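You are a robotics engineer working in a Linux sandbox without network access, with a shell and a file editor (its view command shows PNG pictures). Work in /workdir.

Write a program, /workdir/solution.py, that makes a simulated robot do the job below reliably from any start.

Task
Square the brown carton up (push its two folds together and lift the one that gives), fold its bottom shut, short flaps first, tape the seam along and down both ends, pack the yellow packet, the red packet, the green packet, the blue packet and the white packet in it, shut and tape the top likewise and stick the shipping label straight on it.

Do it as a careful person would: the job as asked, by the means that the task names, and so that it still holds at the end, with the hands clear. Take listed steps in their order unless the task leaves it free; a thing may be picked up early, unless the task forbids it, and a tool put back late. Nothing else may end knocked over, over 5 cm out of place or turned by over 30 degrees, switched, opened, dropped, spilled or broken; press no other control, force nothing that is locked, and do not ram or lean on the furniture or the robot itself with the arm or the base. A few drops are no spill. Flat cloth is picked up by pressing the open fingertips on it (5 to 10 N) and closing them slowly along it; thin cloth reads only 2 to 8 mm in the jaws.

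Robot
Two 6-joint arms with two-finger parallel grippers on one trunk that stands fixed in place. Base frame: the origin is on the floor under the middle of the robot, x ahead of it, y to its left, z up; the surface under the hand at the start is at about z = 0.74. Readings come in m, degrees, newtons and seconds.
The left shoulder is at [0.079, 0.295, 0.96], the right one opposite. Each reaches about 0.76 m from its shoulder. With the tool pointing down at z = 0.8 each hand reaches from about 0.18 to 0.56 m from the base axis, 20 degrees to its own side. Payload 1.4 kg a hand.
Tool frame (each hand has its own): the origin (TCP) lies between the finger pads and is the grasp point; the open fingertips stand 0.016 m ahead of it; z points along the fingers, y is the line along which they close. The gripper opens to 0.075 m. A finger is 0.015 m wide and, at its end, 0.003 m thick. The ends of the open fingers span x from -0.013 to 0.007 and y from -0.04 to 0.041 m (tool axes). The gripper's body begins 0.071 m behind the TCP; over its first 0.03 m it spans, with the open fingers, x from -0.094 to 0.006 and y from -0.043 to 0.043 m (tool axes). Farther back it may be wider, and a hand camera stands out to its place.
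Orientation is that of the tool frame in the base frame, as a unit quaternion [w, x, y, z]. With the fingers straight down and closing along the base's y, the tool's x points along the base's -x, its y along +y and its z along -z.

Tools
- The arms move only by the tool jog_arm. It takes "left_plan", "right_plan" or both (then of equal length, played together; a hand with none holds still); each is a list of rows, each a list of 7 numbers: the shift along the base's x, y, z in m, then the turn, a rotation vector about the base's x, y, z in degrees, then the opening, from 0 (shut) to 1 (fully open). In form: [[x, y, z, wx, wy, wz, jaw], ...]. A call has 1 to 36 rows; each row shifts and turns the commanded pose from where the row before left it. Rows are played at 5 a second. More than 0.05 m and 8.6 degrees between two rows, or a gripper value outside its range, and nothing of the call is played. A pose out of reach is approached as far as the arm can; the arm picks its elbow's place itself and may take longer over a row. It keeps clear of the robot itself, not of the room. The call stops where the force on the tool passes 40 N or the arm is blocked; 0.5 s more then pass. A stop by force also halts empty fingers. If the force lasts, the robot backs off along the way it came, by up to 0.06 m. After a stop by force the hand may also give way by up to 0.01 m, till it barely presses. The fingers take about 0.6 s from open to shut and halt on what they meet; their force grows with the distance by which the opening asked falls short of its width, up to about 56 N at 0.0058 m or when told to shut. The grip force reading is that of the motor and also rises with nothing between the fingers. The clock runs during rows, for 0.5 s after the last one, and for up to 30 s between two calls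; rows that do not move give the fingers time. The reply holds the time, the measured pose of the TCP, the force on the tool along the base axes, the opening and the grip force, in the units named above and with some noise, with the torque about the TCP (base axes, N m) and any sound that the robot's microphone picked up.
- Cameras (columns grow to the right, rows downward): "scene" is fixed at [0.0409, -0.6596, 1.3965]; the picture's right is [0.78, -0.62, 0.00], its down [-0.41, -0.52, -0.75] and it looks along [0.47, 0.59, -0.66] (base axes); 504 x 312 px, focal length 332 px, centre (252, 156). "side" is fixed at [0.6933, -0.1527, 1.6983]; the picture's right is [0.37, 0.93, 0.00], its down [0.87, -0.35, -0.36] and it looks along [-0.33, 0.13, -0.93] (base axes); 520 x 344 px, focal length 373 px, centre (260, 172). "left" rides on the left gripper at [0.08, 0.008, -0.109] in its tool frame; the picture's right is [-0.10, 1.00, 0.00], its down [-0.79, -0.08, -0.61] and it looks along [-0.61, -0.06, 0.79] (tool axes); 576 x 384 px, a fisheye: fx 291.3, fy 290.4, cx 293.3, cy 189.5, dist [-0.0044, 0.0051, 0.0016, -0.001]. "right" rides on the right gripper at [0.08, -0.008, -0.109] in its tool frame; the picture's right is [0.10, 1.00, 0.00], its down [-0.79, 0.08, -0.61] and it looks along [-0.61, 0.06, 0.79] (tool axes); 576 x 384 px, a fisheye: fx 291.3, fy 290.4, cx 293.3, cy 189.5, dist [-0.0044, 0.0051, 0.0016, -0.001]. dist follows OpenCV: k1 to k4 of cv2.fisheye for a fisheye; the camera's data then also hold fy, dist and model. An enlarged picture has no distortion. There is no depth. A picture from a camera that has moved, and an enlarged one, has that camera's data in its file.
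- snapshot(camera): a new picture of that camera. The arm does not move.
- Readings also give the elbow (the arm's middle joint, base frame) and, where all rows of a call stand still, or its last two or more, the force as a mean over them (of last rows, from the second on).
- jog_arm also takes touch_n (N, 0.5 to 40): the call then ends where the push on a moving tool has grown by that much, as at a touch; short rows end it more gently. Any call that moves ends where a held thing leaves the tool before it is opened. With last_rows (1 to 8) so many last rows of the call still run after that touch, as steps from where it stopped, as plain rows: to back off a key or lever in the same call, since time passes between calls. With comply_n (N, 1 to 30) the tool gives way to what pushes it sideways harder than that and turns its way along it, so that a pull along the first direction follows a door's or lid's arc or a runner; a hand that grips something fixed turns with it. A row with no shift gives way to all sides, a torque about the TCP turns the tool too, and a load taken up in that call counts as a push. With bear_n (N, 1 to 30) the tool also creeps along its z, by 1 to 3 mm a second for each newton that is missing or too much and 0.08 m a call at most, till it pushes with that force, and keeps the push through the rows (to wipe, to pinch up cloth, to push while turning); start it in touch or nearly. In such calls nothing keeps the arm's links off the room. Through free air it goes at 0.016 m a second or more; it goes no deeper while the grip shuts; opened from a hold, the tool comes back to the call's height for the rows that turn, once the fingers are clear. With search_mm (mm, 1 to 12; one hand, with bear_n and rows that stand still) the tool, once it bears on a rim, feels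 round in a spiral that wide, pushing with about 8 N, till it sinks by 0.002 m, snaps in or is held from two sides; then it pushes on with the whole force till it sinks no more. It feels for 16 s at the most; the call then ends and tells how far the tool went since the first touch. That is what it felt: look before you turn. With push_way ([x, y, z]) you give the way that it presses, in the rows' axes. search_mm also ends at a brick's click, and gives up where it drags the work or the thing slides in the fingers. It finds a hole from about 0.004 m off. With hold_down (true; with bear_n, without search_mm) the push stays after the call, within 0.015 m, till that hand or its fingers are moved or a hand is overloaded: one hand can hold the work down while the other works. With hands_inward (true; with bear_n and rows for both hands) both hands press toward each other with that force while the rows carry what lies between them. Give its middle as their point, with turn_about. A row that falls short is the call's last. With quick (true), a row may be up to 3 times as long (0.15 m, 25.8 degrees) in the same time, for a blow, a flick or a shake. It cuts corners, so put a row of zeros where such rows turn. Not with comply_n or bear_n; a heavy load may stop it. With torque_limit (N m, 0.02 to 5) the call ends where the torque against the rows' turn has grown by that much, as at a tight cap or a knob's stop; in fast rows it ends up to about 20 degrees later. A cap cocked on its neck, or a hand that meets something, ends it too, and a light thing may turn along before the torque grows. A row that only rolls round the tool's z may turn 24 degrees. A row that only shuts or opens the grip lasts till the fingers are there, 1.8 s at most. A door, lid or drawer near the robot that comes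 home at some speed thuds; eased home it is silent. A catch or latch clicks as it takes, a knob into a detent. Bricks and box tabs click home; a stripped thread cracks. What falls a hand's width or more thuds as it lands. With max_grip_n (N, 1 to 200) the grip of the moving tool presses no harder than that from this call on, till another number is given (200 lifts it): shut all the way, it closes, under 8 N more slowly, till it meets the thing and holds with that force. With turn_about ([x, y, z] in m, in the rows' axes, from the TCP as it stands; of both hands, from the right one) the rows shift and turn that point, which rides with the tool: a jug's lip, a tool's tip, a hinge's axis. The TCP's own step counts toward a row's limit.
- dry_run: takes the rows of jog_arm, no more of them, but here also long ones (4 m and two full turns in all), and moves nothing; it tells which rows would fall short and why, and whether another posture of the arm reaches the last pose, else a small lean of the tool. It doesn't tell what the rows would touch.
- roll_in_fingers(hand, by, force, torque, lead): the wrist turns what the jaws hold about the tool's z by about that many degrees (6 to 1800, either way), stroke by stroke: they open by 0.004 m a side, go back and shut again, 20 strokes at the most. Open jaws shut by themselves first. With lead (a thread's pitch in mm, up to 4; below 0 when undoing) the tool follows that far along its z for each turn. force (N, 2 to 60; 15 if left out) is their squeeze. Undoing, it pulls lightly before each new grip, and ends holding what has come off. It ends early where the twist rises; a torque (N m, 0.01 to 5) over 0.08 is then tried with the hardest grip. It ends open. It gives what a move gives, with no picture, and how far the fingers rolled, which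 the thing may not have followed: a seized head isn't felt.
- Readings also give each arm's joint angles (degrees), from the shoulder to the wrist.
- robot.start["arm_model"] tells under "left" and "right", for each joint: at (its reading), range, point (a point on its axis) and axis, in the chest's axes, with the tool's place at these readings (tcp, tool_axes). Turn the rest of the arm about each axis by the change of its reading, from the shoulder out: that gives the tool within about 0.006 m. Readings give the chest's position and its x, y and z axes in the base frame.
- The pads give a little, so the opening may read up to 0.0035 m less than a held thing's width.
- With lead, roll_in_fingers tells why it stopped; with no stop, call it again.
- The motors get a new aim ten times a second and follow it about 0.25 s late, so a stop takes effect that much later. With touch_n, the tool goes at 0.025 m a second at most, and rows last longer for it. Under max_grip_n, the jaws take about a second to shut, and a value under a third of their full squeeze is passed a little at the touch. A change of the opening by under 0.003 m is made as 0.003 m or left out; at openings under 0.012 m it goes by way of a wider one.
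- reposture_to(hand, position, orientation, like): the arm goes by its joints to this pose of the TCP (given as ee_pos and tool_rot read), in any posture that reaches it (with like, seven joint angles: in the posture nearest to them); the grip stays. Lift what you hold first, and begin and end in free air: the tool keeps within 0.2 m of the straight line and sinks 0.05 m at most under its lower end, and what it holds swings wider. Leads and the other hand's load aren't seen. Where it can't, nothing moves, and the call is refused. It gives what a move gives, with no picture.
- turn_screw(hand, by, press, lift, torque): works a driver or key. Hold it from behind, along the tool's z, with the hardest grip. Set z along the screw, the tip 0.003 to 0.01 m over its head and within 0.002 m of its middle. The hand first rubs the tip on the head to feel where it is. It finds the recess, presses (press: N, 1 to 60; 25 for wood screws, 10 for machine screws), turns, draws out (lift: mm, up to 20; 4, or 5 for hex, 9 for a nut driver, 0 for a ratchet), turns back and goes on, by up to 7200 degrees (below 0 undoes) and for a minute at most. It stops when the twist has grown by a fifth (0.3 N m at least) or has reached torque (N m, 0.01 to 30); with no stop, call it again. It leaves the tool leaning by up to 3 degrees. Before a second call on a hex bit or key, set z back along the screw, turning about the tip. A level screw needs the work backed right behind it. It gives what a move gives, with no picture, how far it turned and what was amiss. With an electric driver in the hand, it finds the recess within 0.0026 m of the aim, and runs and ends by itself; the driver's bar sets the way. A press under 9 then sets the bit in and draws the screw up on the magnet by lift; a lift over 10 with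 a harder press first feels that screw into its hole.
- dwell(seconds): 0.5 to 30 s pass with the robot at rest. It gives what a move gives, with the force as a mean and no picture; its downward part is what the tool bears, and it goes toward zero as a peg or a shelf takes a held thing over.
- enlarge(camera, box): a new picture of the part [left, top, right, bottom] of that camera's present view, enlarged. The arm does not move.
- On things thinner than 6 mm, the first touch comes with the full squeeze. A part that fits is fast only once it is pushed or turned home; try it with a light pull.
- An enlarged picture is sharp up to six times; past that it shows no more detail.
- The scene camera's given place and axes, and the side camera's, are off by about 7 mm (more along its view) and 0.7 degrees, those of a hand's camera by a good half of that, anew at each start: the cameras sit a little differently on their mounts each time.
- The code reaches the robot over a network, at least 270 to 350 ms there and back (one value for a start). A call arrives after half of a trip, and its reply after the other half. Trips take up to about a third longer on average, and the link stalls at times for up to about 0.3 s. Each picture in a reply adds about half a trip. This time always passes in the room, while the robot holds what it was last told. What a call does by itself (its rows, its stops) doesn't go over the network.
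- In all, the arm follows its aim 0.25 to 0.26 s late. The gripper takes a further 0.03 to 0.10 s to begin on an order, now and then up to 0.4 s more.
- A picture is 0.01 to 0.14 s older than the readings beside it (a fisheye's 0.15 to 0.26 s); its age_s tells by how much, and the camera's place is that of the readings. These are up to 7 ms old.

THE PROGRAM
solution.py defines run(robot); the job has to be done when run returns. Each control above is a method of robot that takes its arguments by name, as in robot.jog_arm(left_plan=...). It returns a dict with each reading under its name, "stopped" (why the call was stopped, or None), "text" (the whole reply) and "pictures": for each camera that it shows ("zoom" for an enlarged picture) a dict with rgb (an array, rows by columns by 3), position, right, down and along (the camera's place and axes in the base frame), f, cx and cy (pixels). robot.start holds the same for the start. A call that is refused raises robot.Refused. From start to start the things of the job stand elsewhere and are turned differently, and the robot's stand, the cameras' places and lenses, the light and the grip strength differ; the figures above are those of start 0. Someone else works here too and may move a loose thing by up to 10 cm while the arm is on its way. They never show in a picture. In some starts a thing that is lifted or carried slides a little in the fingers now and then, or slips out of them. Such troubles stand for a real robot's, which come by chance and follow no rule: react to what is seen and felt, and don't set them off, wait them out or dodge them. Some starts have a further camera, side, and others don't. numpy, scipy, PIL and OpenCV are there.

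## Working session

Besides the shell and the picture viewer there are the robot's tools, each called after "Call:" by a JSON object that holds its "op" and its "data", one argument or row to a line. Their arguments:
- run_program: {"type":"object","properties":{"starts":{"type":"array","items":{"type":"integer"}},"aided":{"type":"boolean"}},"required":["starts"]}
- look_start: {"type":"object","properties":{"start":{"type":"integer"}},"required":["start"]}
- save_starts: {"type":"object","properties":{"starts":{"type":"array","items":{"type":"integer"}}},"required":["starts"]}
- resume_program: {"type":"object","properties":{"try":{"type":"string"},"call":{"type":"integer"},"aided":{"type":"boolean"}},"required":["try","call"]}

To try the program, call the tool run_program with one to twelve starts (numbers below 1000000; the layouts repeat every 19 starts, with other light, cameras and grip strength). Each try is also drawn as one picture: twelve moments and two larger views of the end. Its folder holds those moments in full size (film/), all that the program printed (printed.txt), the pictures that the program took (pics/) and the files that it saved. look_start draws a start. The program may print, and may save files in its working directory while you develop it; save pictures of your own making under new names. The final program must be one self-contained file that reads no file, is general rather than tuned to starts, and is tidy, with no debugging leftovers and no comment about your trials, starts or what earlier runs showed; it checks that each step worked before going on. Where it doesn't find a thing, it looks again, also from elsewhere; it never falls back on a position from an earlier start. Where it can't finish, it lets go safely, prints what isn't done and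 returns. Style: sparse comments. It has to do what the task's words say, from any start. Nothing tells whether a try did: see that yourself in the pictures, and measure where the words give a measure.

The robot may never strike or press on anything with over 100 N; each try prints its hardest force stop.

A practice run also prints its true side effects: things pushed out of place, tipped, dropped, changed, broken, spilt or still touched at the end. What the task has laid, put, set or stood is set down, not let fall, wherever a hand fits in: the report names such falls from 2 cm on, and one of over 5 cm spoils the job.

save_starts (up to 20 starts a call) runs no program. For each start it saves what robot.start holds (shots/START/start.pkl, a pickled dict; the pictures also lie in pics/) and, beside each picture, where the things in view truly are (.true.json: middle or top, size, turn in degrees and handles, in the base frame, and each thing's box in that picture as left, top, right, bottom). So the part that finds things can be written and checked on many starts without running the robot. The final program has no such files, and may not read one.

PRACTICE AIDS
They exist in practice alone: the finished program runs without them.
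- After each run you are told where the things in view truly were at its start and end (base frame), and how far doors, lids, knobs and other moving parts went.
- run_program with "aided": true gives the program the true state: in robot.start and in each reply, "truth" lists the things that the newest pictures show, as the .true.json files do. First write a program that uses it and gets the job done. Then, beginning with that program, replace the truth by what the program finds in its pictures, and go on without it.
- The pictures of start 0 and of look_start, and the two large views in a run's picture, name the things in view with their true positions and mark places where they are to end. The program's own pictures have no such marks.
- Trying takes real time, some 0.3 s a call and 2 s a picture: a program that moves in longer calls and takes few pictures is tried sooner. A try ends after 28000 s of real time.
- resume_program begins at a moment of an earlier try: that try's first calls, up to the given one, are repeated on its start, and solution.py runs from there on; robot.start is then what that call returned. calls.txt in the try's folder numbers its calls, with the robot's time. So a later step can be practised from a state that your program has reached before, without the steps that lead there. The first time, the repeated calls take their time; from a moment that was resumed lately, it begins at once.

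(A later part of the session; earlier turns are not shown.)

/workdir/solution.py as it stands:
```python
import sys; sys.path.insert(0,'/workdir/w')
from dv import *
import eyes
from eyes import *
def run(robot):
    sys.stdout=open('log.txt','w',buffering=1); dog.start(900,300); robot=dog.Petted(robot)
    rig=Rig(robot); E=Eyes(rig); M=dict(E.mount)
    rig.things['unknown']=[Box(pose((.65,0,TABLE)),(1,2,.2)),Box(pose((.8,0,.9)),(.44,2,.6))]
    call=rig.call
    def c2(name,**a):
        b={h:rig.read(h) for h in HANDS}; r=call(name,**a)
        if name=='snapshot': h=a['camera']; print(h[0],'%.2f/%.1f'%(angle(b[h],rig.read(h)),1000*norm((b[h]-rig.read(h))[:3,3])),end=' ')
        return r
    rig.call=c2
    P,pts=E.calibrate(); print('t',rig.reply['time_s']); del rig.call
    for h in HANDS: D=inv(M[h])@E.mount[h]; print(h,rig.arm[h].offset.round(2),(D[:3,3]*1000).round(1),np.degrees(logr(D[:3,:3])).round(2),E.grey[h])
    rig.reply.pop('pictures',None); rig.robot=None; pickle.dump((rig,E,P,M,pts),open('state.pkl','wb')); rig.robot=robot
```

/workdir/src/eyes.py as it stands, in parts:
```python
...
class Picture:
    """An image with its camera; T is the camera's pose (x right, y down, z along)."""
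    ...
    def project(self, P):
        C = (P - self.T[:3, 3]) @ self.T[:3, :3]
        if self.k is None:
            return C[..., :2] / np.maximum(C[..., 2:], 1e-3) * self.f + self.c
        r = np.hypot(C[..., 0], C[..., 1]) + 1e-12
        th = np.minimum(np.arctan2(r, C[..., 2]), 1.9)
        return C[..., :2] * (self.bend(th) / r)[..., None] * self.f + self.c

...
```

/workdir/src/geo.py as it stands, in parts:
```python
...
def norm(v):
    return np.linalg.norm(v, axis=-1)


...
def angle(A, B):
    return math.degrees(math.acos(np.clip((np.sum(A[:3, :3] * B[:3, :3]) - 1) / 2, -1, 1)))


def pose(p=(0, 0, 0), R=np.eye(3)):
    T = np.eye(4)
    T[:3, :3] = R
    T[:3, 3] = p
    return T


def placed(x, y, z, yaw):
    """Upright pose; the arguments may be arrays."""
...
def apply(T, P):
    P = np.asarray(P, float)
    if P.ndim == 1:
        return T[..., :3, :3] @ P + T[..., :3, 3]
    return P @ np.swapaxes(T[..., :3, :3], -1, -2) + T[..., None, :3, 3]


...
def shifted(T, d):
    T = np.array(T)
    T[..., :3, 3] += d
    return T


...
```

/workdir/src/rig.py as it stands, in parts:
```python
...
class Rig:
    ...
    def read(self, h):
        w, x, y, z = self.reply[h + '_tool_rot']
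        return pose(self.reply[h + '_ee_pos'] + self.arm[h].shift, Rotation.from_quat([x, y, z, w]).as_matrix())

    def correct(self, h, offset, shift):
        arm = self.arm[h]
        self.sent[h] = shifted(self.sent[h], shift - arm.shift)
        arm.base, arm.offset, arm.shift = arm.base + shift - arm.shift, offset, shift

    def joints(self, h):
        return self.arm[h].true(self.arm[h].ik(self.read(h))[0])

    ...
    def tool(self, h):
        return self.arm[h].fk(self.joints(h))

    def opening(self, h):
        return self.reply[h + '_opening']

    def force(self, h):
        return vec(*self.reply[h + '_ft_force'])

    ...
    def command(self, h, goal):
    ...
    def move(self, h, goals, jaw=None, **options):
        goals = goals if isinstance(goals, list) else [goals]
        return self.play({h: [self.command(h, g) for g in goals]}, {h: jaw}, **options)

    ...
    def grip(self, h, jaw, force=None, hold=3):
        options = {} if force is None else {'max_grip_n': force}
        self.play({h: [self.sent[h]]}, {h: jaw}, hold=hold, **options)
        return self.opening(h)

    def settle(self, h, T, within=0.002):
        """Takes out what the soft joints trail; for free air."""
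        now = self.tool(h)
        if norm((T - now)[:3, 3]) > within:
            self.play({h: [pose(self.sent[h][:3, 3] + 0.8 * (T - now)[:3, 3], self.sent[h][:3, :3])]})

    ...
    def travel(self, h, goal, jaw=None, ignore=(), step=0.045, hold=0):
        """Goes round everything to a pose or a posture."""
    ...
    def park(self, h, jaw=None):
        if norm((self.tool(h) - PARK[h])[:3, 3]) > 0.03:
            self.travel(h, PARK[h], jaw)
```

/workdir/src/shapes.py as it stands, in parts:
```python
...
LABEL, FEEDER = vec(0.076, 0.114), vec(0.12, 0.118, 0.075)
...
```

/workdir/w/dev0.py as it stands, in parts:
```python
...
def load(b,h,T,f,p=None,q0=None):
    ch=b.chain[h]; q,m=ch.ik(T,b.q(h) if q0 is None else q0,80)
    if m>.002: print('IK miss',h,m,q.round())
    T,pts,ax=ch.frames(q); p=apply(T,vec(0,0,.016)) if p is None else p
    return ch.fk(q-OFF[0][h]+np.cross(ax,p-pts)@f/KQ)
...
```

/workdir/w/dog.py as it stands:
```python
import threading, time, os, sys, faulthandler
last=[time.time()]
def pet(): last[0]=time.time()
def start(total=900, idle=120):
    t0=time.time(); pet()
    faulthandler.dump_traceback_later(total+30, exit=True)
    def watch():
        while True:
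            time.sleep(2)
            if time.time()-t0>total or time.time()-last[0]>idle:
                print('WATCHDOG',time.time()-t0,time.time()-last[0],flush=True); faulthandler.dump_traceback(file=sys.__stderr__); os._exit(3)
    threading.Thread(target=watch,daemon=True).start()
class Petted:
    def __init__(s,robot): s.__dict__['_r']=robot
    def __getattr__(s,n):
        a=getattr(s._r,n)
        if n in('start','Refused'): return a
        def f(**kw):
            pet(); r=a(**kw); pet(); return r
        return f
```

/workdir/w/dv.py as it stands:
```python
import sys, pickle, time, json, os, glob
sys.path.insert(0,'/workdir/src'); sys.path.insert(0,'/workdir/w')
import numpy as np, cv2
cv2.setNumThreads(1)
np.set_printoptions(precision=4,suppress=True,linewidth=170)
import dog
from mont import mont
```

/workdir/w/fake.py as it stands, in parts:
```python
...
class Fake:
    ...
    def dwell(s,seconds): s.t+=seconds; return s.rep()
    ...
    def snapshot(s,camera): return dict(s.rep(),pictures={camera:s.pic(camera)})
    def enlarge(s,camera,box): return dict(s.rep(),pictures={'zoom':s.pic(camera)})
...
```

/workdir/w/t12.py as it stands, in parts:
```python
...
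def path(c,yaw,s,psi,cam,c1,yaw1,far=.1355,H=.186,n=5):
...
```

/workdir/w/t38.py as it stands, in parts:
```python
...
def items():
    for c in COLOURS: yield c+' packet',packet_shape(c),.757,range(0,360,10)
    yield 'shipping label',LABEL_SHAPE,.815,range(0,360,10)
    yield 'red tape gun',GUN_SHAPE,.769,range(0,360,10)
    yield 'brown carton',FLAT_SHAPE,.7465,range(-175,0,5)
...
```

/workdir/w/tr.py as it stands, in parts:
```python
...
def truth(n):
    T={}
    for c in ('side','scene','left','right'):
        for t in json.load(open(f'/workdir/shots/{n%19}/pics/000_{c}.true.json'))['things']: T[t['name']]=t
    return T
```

```bash
cd /workdir; for r in 009 011 018 056 058 059; do echo "=== $r"; cat runs/${r}_*/solution.py; done
```

```text
=== 009
import sys; sys.path.insert(0,'/workdir/w')
from dev0 import *
def run(robot):
    sys.stdout=open('log.txt','w',buffering=1)
    b=Bot(robot,400)
    u=level(-89); v=np.cross(Z,u); c=vec(.377,-.099,.74)
    Lf=c-u*.12+v*.03
    RR=lambda a:rot(v,a)@tool(-Z,-v)
    L=lambda s,a=20,z=.0:fix(b,'left',tip(Lf+u*s+Z*z,RR(-a)))
    R=lambda s,z,a:fix(b,'right',tip(Lf+u*s+Z*z+v*.005,RR(a)))
    pol=lambda s0,d,be,a:R(s0+d*math.cos(math.radians(be))+.006*math.sin(math.radians(be)),d*math.sin(math.radians(be)),a)
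    b.go2(L(-.015,z=.12),R(.422,.12,15),jaw={'left':0,'right':0},show=False)
    b.go2(L(-.015,z=.001),R(.422,0,15),hold=2)
    b.go2(L(.012),R(.392,-.002,15),step=.006); b.go2(L(.012,z=-.006),R(.392,-.002,15))
    B=np.arange(2,27,2)
    b.go2([L(.012,z=-.006)]*len(B),[pol(0,.392,x,15-x*.4) for x in B]); b.carton(); b.zoomat('side',c+Z*.08+u*.05,.22,'a0')
    for d in (.38,.37,.36,.35,.34,.32):
        b.go('right',pol(0,d,26,4),step=.004,hold=2); b.carton(('side',))
    b.zoomat('side',c+Z*.08+u*.05,.22,'a1')
    b.go2(L(.09,40),pol(.08,.31,33,0),step=.008); b.carton(); b.zoomat('side',c+Z*.08+u*.05,.22,'a2')
    for k,(d,be) in enumerate(((.285,35.5),(.26,39),(.24,41.5))):
        b.go2(L(.09,52),pol(.08,d,be,0),step=.008); b.carton()
        if k==2:b.zoomat('side',c+Z*.08+u*.05,.22,'a3')
        b.go('right',pol(.08,d+.09,be-8,0),step=.008); b.carton()
    b.zoomat('side',c+Z*.08+u*.05,.22,'a4')
    robot.dwell(seconds=15); b.carton();b.zoomat('scene',c+Z*.08,.25,'a5')
=== 011
import sys; sys.path.insert(0,'/workdir/w')
from dev0 import *
def run(robot):
    sys.stdout=open('log.txt','w',buffering=1)
    b=Bot(robot,400)
    u=level(-89); v=np.cross(Z,u); c=vec(.377,-.099,.74)
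    Lf=c-u*.12+v*.03
    RR=lambda a:rot(v,a)@tool(-Z,-v)
    L=lambda s,a=20,z=.0:fix(b,'left',tip(Lf+u*s+Z*z,RR(-a)))
    R=lambda s,z,a:fix(b,'right',tip(Lf+u*s+Z*z+v*.005,RR(a)))
    pol=lambda s0,d,be,a:R(s0+d*math.cos(math.radians(be))+.006*math.sin(math.radians(be)),d*math.sin(math.radians(be)),a)
    b.cmd={'left':L(.012,z=-.006),'right':pol(0,.32,26,4)}
    b.go2(L(.004,20,.02),pol(0,.32,28,4),step=.004)
    b.go2(L(.085,50,.018),pol(.08,.31,31,0),step=.008,turn=3); b.carton(); b.zoomat('side',c+Z*.08+u*.05,.22,'a0')
    for k,(d,be) in enumerate(((.275,34),(.25,37),(.23,39),(.21,41))):
        b.go2(L(.085,58,.014),pol(.08,d,be,0),step=.008); b.carton()
        b.zoomat('side',c+Z*.08+u*.05,.22,'a%d'%(k+1))
        b.go('right',pol(.08,.33,30,0),step=.008); b.carton()
    b.go('right',pol(.08,.37,26,0),step=.008); b.carton()
    b.robot.dwell(seconds=20); b.carton();b.zoomat('side',c+Z*.08+u*.05,.22,'a5')
=== 018
import sys; sys.path.insert(0,'/workdir/w')
from dev0 import *
def run(robot):
    sys.stdout=open('log.txt','w',buffering=1)
    b=Bot(robot,400,'011_start0')
    u=level(-89); v=np.cross(Z,u); c=vec(.377,-.099,.74)
    Lf=c-u*.12+v*.03
    RR=lambda a:rot(v,a)@tool(-Z,-v)
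    L=lambda s,a=20,z=.0:fix(b,'left',tip(Lf+u*s+Z*z,RR(-a)))
    R=lambda s,z,a:fix(b,'right',tip(Lf+u*s+Z*z+v*.005,RR(a)))
    arc=lambda th,ds=0:R(.085+.24+.17*math.cos(math.radians(th))+ds,.17*math.sin(math.radians(th))-.02,0)
    cam=('side',)
    b.go('right',[arc(50,.03)]); 
    b.go('right',[arc(t) for t in range(60,121,10)],step=.01); b.carton(cam)
    b.robot.dwell(seconds=15); b.carton(cam)
    b.go('right',[arc(90,.01),arc(60,.03)],step=.01); b.carton(cam)
    for th,a in ((131,62),(141,66)):
        p=[arc(t) for t in range(60,th,10)]
        b.go2([L(.085,a,.022)]*len(p),p,step=.01); b.carton(cam); b.zoomat('side',c+Z*.08+u*.05,.22,'a%d'%a)
        b.go('right',[arc(100,.01),arc(60,.03)],step=.01); b.carton(cam)
    b.go('left',L(.04,50,.06)); b.carton(); b.zoomat('side',c+Z*.08+u*.05,.22,'a7')
=== 056
import sys; sys.path.insert(0,'/workdir/w')
from dev0 import *
def run(robot):
    sys.stdout=open('log.txt','w',buffering=1)
    b=Bot(robot,1200,'055_start0')
    t=Tp(b,vec(.3732,-.1952,.929),-43.7); t.gf=grip(10,-.042,True,gz=-.007)
    K=t.K; st=t.st; c,u=t.c,t.u
    b.go('right',[K(-.125,.012,48,1,3),K(-.142,.008,48,0,0),K(-.146,-.008,48,0,0)],step=.008,turn=3); st()
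    b.go('right',[K(-.136,-.010,48,-5,0)],step=.008,turn=3); st('b0',-.1)
    b.go('right',[K(-.136,-.052,48,-5,1)],step=.008,turn=3); st('b1',-.1); b.zoomat('side',c-u*.15,.2,'b2')
    for l in(42,36,30,24):
        b.go('right',[K(-.136,-.052,l,-5,0)],step=.008,turn=3); st()
    b.zoomat('scene',c-u*.13,.13,'b3')
    b.go('right',[K(-.15,-.05,30,0,0),K(-.17,-.04,30,0,0)],step=.008,turn=3); st('b4',-.1)
    b.go('right',[K(-.17,.04,30,0,0),K(-.05,.06,15,0,0),K(.1,.06,0,0,0)],step=.02,turn=5); st('b5',-.1)
    b.zoomat('side',c-u*.15,.2,'b6')
=== 058
import sys; sys.path.insert(0,'/workdir/w')
from dev0 import *
def run(robot):
    sys.stdout=open('log.txt','w',buffering=1)
    b=Bot(robot,1200,'057_start0')
    c1=vec(.39,-.2,.929)
    c,yaw=cpose(b,c1,-76); u=level(yaw); v=np.cross(Z,u)
    P0=c-v*.074-Z*.045
    def hands(P,fw,out=0,f=0):
        return {h:cmdof(h,padpose(P,u,s,30,fw,-1,.1238+out),P+s*u*.124,-s*u*f+Z*.1*f) for h,s in(('left',-1),('right',1))}
    jq2(b,hands(P0+Z*.05-v*.02,45,.035),jaw={'left':1,'right':1})
    play2(b,[hands(P0,45,.02),hands(P0,45,.004)],step=.012); rep(b); print('=====')
    play2(b,[hands(P0,45,0,5)],step=.006,turn=3); rep(b); b.zoomat('side',c,.2,'b2')
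    P1=vec(P0[0],P0[1],.97)
    for ks in((.1,.2,.3),(.4,.5,.6),(.7,.8,.9,1)):
        play2(b,[hands(P0+(P1-P0)*k,45-20*k,0,5) for k in ks],step=.012,turn=4); rep(b)
    b.zoomat('scene',c,.22,'b3')
    for an in((5,10,15,20),(25,30),(35,40,42)):
        play2(b,[hands(vec(P0[0],P0[1],.742)+.217*(v*sn(a)+Z*cs(a)),25,0,5) for a in an],step=.015); rep(b)
    b.zoomat('side',c,.22,'b4'); P2=vec(P0[0],P0[1],.742)+.217*(v*sn(42)+Z*cs(42))
    play2(b,[hands(P2,25,.004),hands(P2+Z*.005,25,.025),hands(P2+Z*.06,25,.035)],step=.012); rep(b); b.zoomat('scene',c,.22,'b5')
=== 059
import sys; sys.path.insert(0,'/workdir/w')
from dev0 import *
def run(robot):
    sys.stdout=open('log.txt','w',buffering=1)
    b=Bot(robot,1500,'058_start0')
    b.go2(shifted(b.cmd['left'],vec(-.08,.08,.02)),shifted(b.cmd['right'],vec(-.08,-.08,0)),show=False)
    standup(b,vec(.468,-.171,.74),-73,vec(.385,-.18,0),-42,far=.054)
    c,yaw=cpose(b,vec(.385,-.18,.841),-42)
    b.go('left',shifted(b.cmd['left'],-level(yaw)*.1+Z*.04),show=False); print('=====')
    for i,(name,a,w,beta,e,l) in enumerate((('yellow',.053,.031,15,.026,0),('red',.053,-.031,15,.026,0),('green',-.053,.031,-15,-.018,0),('blue',-.053,-.031,-15,-.018,0),('white',0,0,0,0,1))):
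        relay(b,name,vec(.26,.0,.757),48); c,yaw=cpose(b,c,yaw)
        pack(b,c,yaw,name,a,w,beta,e,l,tag='b%d'%i)
    b.zoomat('side',c,.2,'b5'); c,yaw=cpose(b,c,yaw)
```

```bash
cd /workdir; cat w/tr.py w/mont.py; ls runs | tail -12
```

```text
from dv import *
def truth(n):
    T={}
    for c in ('side','scene','left','right'):
        for t in json.load(open(f'/workdir/shots/{n%19}/pics/000_{c}.true.json'))['things']: T[t['name']]=t
    return T
import sys, numpy as np
from PIL import Image, ImageDraw
def mont(files, out, cols=3, w=None, labels=None):
    ims=[Image.open(f).convert('RGB') if isinstance(f,str) else Image.fromarray(f) for f in files]
    if w: ims=[i.resize((w,int(i.height*w/i.width)),Image.LANCZOS) for i in ims]
    W=max(i.width for i in ims); H=max(i.height for i in ims)
    rows=(len(ims)+cols-1)//cols
    M=Image.new('RGB',(W*cols,H*rows))
    d=ImageDraw.Draw(M)
    for k,i in enumerate(ims):
        M.paste(i,((k%cols)*W,(k//cols)*H))
        lab=labels[k] if labels else (files[k].split('/')[-1] if isinstance(files[k],str) else str(k))
        d.rectangle([(k%cols)*W,(k//cols)*H,(k%cols)*W+6*len(lab)+4,(k//cols)*H+12],fill=(0,0,0))
        d.text(((k%cols)*W+2,(k//cols)*H),lab,fill=(255,255,0))
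    M.save(out)
if __name__=='__main__':
    out=sys.argv[1]; cols=int(sys.argv[2]); w=int(sys.argv[3]) or None
    mont(sys.argv[4:],out,cols,w)
059_start0
060_start0
060_start107
060_start5
061_start107
061_start5
062_start20
062_start22
062_start23
062_start26
062_start34
062_start37
```

View /workdir/start0/pics/000_side.png

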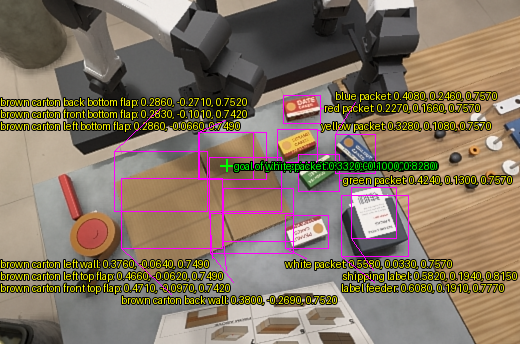

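```bash
cd /workdir/w; cat t32.py | head -30; python3 t32.py | cut -c1-220 | head -24; head -5 ../runs/057_start0/calls.txt; grep -n "" ../runs/057_start0/calls.txt | sed -n '236,275p' | cut -c1-80; ls *.png | head -40
```

```text
from tr import *
for n in range(19):
    T=truth(n); s=''
    for k,name in (('C','brown carton'),('G','tape gun'),('L','shipping label'),('y','yellow packet'),('r','red packet'),('g','green packet'),('b','blue packet'),('w','white packet')):
        t=T.get(name) or next((v for kk,v in T.items() if name.split()[-1] in kk and k=='G'),None)
        s+=' %s(%3.0f,%4.0f,%4.0f)'%(k,t['centre'][0]*100,t['centre'][1]*100,t['yaw']) if t else ' %s(?)'%k
    print('%2d'%n,s)
print([k for k in truth(0)])
 0  C( 38, -10, -89) G(?) L( 58,  19, -97) y( 33,  11,  93) r( 23,  17,  83) g( 42,  13, -78) b( 41,  25,  23) w( 56,   3, -92)
 1  C( 36,  -3, -90) G(?) L( 55,  22, -90) y( 34,  30,-126) r( 24,  34, -79) g( 29,  17,  50) b( 45,  35,  87) w( 54,   6, -88)
 2  C( 40,  -8, -90) G( 42, -47,   4) L( 60,  16, -90) y( 30,  13,   0) r( 31,  28,  36) g( 45,   8, 176) b( 48,  25,-111) w( 59,  -6,  83)
 3  C( 46, -18, -90) G(?) L( 65,   6, -90) y( 31,   2,-112) r( 33,  14, -51) g( 42,  -0, 178) b( 51,   6, -84) w( 65, -17,-111)
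 4  C( 45,  -7, -57) G( 52, -46,   7) L( 66,  16, -68) y( 40,  17, -82) r( 55,  26, -97) g( 51,  14, 127) b( 41,  27,-180) w( 68,  -5,  74)
 5  C( 42, -19, -93) G(?) L( 71,   7,-119) y( 32,   1, 111) r( 35,  14, 165) g( 47,   1,  63) b( 45,  13, -85) w( 64, -17,-111)
 6  C( 45, -20, -81) G(?) L( 64,   5, -97) y( 28,   2, 164) r( 32,  16,-106) g( 43,   1, -40) b( 45,  13, -14) w( 60, -12, -80)
 7  C( 28, -17, -94) G(?) L( 53,   4, -59) y( 20,   5,  10) r( 34,  18,  63) g( 32,   5,  26) b( 21,  21,-143) w( 48, -10, -91)
 8  C( 35,  -6, -88) G( 40, -43,   0) L( 60,  19,-100) y( 24,  15, 110) r( 26,  28, 118) g( 43,  18, -59) b( 42,  30, 162) w( 58,   3, -71)
 9  C( 35, -11, -79) G(?) L( 54,  17,-101) y( 28,  11, -69) r( 28,  23, -49) g( 41,  12, 154) b( 39,  29, -76) w( 53,  -3, -70)
10  C( 39,  -7, -72) G(?) L( 71,  18, -72) y( 34,  10,  -1) r( 39,  21, -61) g( 54,  12, 115) b( 56,  33, 123) w( 61,  -3, -96)
11  C( 39, -10, -52) G(?) L( 59,  19, -75) y( 34,  12, -91) r( 31,  22,   1) g( 45,  21,-173) b( 46,  10, -59) w( 60,   1, -82)
12  C( 33, -11, -69) G(?) L( 60,  17,-116) y( 24,   9,-118) r( 25,  26,-127) g( 38,  13, -98) b( 44,  25,  -7) w( 46,  12, -93)
13  C( 36, -14, -99) G(?) L( 54,  11, -94) y( 30,   8,-147) r( 28,  18, -19) g( 42,   6, -55) b( 51,  24,  91) w( 58,  -6,-101)
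14  C( 37, -12, -99) G(?) L( 63,  11, -70) y( 33,   8,   3) r( 30,  18,  53) g( 45,   5, 174) b( 42,  16, -93) w( 57, -18,  64)
15  C( 33, -23, -90) G(?) L( 58,   0, -72) y( 26,  -2, -30) r( 25,   9,  23) g( 40,  -0, 168) b( 36,  14,-102) w( 52, -18,  84)
16  C( 30, -12, -65) G(?) L( 57,   9, -75) y( 26,  12,  -2) r( 23,  24,-145) g( 46,   9,  57) b( 40,  19,  -5) w( 52,  -9, -99)
17  C( 35,  -5, -87) G(?) L( 62,  23, -95) y( 31,  16,  61) r( 37,  30,-109) g( 45,  16,  49) b( 50,  28, 161) w( 55,   6, -98)
18  C( 50, -23, -90) G(?) L( 70,   2, -90) y( 40,  -2,   0) r( 38,  15, -15) g( 56,  -5,-146) b( 58,  11, -74) w( 69, -14, -88)
['brown carton', 'yellow packet', 'brown carton inside', 'red packet', 'green packet', 'blue packet', 'white packet', 'shipping label', 'brown carton left bottom flap', 'brown carton front bottom flap', 'brown carton lef
1 3.4 s jog_arm
2 5.5 s jog_arm
3 7.5 s jog_arm
4 8.6 s jog_arm
5 12.1 s jog_arm
236:236 402.0 s snapshot
237:237 402.5 s enlarge
238:238 403.0 s enlarge
239:239 404.6 s jog_arm
240:240 412.7 s jog_arm
241:241 414.3 s jog_arm
242:242 417.1 s jog_arm
243:243 419.1 s jog_arm
244:244 419.4 s snapshot
245:245 421.4 s jog_arm
246:246 423.1 s jog_arm
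247:247 423.5 s snapshot
248:248 424.0 s snapshot
249:249 424.5 s snapshot
250:250 430.3 s jog_arm
251:251 433.6 s jog_arm
252:252 435.3 s jog_arm
253:253 436.6 s jog_arm
254:254 440.1 s jog_arm
255:255 442.2 s jog_arm
256:256 442.5 s snapshot
257:257 443.0 s snapshot
258:258 443.5 s snapshot
259:259 444.1 s snapshot
260:260 449.9 s jog_arm
261:261 452.2 s jog_arm
262:262 452.5 s snapshot
263:263 453.1 s snapshot
264:264 455.1 s jog_arm
265:265 455.6 s snapshot
266:266 456.1 s snapshot
267:267 456.6 s snapshot
268:268 457.1 s enlarge
269:269 458.8 s jog_arm
270:270 459.1 s snapshot
271:271 459.7 s snapshot
272:272 461.3 s jog_arm
273:273 461.7 s snapshot
274:274 462.2 s snapshot
275:275 464.2 s jog_arm
a.png
b.png
c.png
```

```bash
cd /workdir; cat > w/hz.py <<'E'
from dv import *
from sight import *
class Shim:
    """robot with watchdog, call counter and the newest truth"""
    def __init__(s,robot,limit):
        sys.stdout=open('log.txt','w',buffering=1); dog.start(limit,200)
        s._r=robot; s.Refused=robot.Refused; s.start=dict(robot.start); s.n=0; s.truth={}; s.time=s.start.get('time_s',0); s.note(s.start)
    def note(s,r):
        s.time=r.get('time_s',s.time)
        for t in r.get('truth') or []: s.truth[t['name']]=dict(t,at=s.time)
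    def __getattr__(s,n):
        a=getattr(s._r,n)
        def f(**kw):
            dog.pet(); r=a(**kw); dog.pet(); s.n+=1; s.note(r)
            if n not in('snapshot','enlarge'):
                extra=[l[:200] for l in r['text'].split('\n') if l and not l.startswith(('stops so far','stopped in','left_','right_','time_s','chest','left joints allow','right joints allow'))]
                if extra: print('   >> %.0fs'%s.time,extra)
            return r
        return f
OFF0={'left':vec(-.2,.3,-.3,.9,.1,-.2),'right':vec(-.6,.2,0,.4,-1.2,2.8)}
def rig0(robot,limit=900):
    r=Shim(robot,limit); S=pickle.load(open('/workdir/shots/0/start.pkl','rb'))
    if 'left_ee_pos' not in r.start: r.start=r.dwell(seconds=.5)
    r.start.setdefault('arm_model',S['arm_model']); r.start.setdefault('chest position',S['chest position'])
    rig=Rig(r)
    for h in HANDS: rig.correct(h,OFF0[h],0*X)
    return r,rig
def show(rig,h,tag=''):
    T=rig.tool(h); e=(rig.read(h)-rig.sent[h])[:3,3]*1000
    print('  %s t%.0f %s p%s e%s er%.1f F%s o%.4f g%.0f q%s'%(tag,rig.reply['time_s'],h[0],T[:3,3].round(3),e.round(),angle(rig.read(h),rig.sent[h]),rig.force(h),rig.opening(h),rig.reply[h+'_finger_force'],rig.joints(h).round().astype(int)))
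def snap(r,cam,name=None):
    p=r.snapshot(camera=cam)['pictures'][cam]
    if name: cv2.imwrite(name+'.png',p['rgb'][...,::-1])
    return Picture(cam,p)
def zoomat(r,cam,P,rad,name):
    c=snap(r,cam); uv=c.project(np.asarray(P,float)); k=rad/norm(P-c.T[:3,3])*c.f[0]
    p=r.enlarge(camera=cam,box=[int(b) for b in(max(0,uv[0]-k*1.5),max(0,uv[1]-k),min(c.w,uv[0]+k*1.5),min(c.h,uv[1]+k))])['pictures']['zoom']
    cv2.imwrite(name+'.png',p['rgb'][...,::-1])
def tell(r,word,cams=('side','scene')):
    for c in cams: snap(r,c)
    for k,t in r.truth.items():
        if any(w in k for w in word.split('|')) and t['at']>r.time-3: print('    ',{a:b for a,b in t.items() if a not in('box','at')})
E
cat > solution.py <<'E'
import sys; sys.path.insert(0,'/workdir/w')
from hz import *
def run(robot):
    r,rig=rig0(robot)
    tell(r,'label|brown carton$')
    L=placed(.582,.194,.815,-97)
    rig.things={'feeder':[Box(L@pose(vec(0,.026,-.0375)),FEEDER)],'carton':[Box(placed(.387,-.207,.835,-41),(.25,.18,.19))],'p':[Box(placed(.35,.17,.757,0),(.3,.3,.034))]}
    rig.park('right')
    def G(y,pitch,sg,dz=0):
        z=Y*cos(pitch)-Z*sin(pitch); return L@pose(vec(0,y,dz),tool(z,sg*X))
    for sg in(1,-1): print(sg,[ (rig.arm['left'].ik(G(-.05,p,sg))[0].round(),rig.arm['left'].ik(G(-.05,p,sg))[1].round()) for p in(0,10,20,30)])
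    sg=max((1,-1),key=lambda s:rig.arm['left'].ik(G(-.05,12,s))[1])
    rig.travel('left',G(-.12,12,sg,.01),.024); rig.move('left',G(-.085,12,sg),step=.01,hold=2); rig.settle('left',G(-.085,12,sg)); show(rig,'left'); snap(r,'left','a0')
    zoomat(r,'side',apply(L,vec(0,-.03,0)),.08,'a1')
    off=(rig.sent['left']-rig.command('left',G(-.085,12,sg)))[:3,3]; print(off)
    rig.move('left',shifted(G(-.052,12,sg),off),step=.008,hold=1); show(rig,'left'); snap(r,'left','a2'); tell(r,'label')
    rig.grip('left',0,20,hold=6); show(rig,'left'); snap(r,'left','a3'); tell(r,'label')
    for k,(y,dz) in enumerate(((-.056,.015),(-.06,.04),(-.06,.08),(-.08,.13))):
        rig.move('left',shifted(G(y,12,sg,dz),off),step=.006,hold=1); show(rig,'left'); tell(r,'shipping'); zoomat(r,'scene',apply(L,vec(0,-.03,.04)),.1,'b%d'%k)
    snap(r,'left','a4')
E
echo
```

```text
(no output)
```

Call:
{"op": "resume_program", "data": {
  "try": "057_start0",
  "call": 259,
  "aided": true
}}

```text
start 0: the program ran to its end; ended at 486 s after 38 calls; force stops 0; side effects: ct label is still touched; picture: runs/063_start0/film.png
truly, at the start (base frame, m): brown carton middle [0.377, -0.099, 0.742], turned -89.0 degrees; yellow packet middle [0.328, 0.108, 0.757], turned 93.0 degrees; brown carton inside top [0.332, -0.1, 0.828], turned -89.0 degrees; red packet middle [0.227, 0.166, 0.757], turned 83.0 degrees; green packet middle [0.424, 0.13, 0.757], turned -78.0 degrees; blue packet middle [0.408, 0.246, 0.757], turned 23.0 degrees; white packet middle [0.558, 0.033, 0.757], turned -92.0 degrees; shipping label middle [0.582, 0.194, 0.815], turned -97.0 degrees; brown carton left bottom flap middle [0.286, -0.066, 0.749], turned to 0.0 degrees (shut 90.0,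 open 0.0); brown carton front bottom flap middle [0.283, -0.101, 0.742], turned to 0.0 degrees (shut 90.0, open 0.0); brown carton left wall middle [0.376, -0.064, 0.749], turned to 2.0 degrees (shut 90.0, open 0.0); brown carton back bottom flap middle [0.286, -0.271, 0.752], turned to 0.0 degrees (shut 90.0, open 0.0); brown carton left top flap middle [0.466, -0.062, 0.749], turned to 0.0 degrees (shut 90.0, open 0.0); label feeder middle [0.608, 0.191, 0.777], turned -97.0 degrees; brown carton front top flap middle [0.471, -0.097, 0.742], turned to 0.0 degrees (shut 90.0, open 0.0); brown carton back wall middle [0.38, -0.269, 0.752], turned to 178.0 degrees (shut 90.0, open 0.0)
truly, at the end (base frame, m): brown carton middle [0.32, -0.218, 0.876], turned -73.0 degrees; yellow packet middle [0.328, 0.108, 0.757], turned 93.0 degrees; brown carton inside top [0.404, -0.193, 0.921], turned -73.0 degrees; red packet middle [0.227, 0.166, 0.757], turned 83.0 degrees; green packet middle [0.424, 0.13, 0.757], turned -78.0 degrees; blue packet middle [0.408, 0.246, 0.757], turned 23.0 degrees; white packet middle [0.558, 0.033, 0.757], turned -92.0 degrees; shipping label middle [0.555, 0.195, 0.93], turned -98.0 degrees; label feeder middle [0.608, 0.191, 0.777], turned -97.0 degrees; red tape gun middle [0.355, -0.496, 0.769], turned 40.0 degrees; brown carton right wall middle [0.439, -0.31, 0.876], turned to 89.7 degrees (shut 90.0, open 0.0); brown carton right bottom flap middle [0.426, -0.269, 0.923], turned to 89.9 degrees (shut 90.0, open 0.0); brown carton front bottom flap middle [0.362, -0.206, 0.927], turned to 90.2 degrees (shut 90.0, open 0.0); brown carton left wall middle [0.369, -0.077, 0.876], turned to 89.7 degrees (shut 90.0, open 0.0); brown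 carton right top flap middle [0.439, -0.31, 0.787], turned to 0.0 degrees (shut 90.0, open 0.0); brown carton front top flap middle [0.321, -0.218, 0.783], turned to 0.4 degrees (shut 90.0, open 0.0)
truly, parts that move: brown carton left bottom flap turns from 90 (shut) to 0 (open) degrees: 0 at the start, 0 to 89.9 on the way, 89.9 at the end; brown carton front bottom flap turns from 90 (shut) to 0 (open) degrees: 0 at the start, 0 to 90.2 on the way, 90.2 at the end; brown carton left wall turns from 90 (shut) to 0 (open) degrees: 2 at the start, 2 to 89.7 on the way, 89.7 at the end; brown carton back bottom flap turns from 90 (shut) to 0 (open) degrees: 0 at the start, 0 to 90.2 on the way, 90.2 at the end; brown carton left top flap turns from 90 (shut) to 0 (open) degrees: 0 at the start, 0 to 1.1 on the way, 1.1 at the end; brown carton front top flap turns from 90 (shut) to 0 (open) degrees: 0 at the start, 0 to 0.4 on the way, 0.4 at the end; brown carton back wall turns from 90 (shut) to 0 (open) degrees: 178 at the start, 90.3 to 178 on the way, 90.3 at the end; brown carton right wall turns from 90 (shut) to 0 (open) degrees: 89.7 at the start, 89.7 to 89.7 on the way, 89.7 at the end
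```

```bash
cd /workdir/last; cat log.txt | cut -c1-330; python3 ../../w/mont.py /workdir/w/a.png 3 500 a[0-4].png b?.png
```

```text
bash: cd: /workdir/last: Not a directory
cat: log.txt: No such file or directory
python3.13: can't open file '/workdir/../../w/mont.py': [Errno 2] No such file or directory
```

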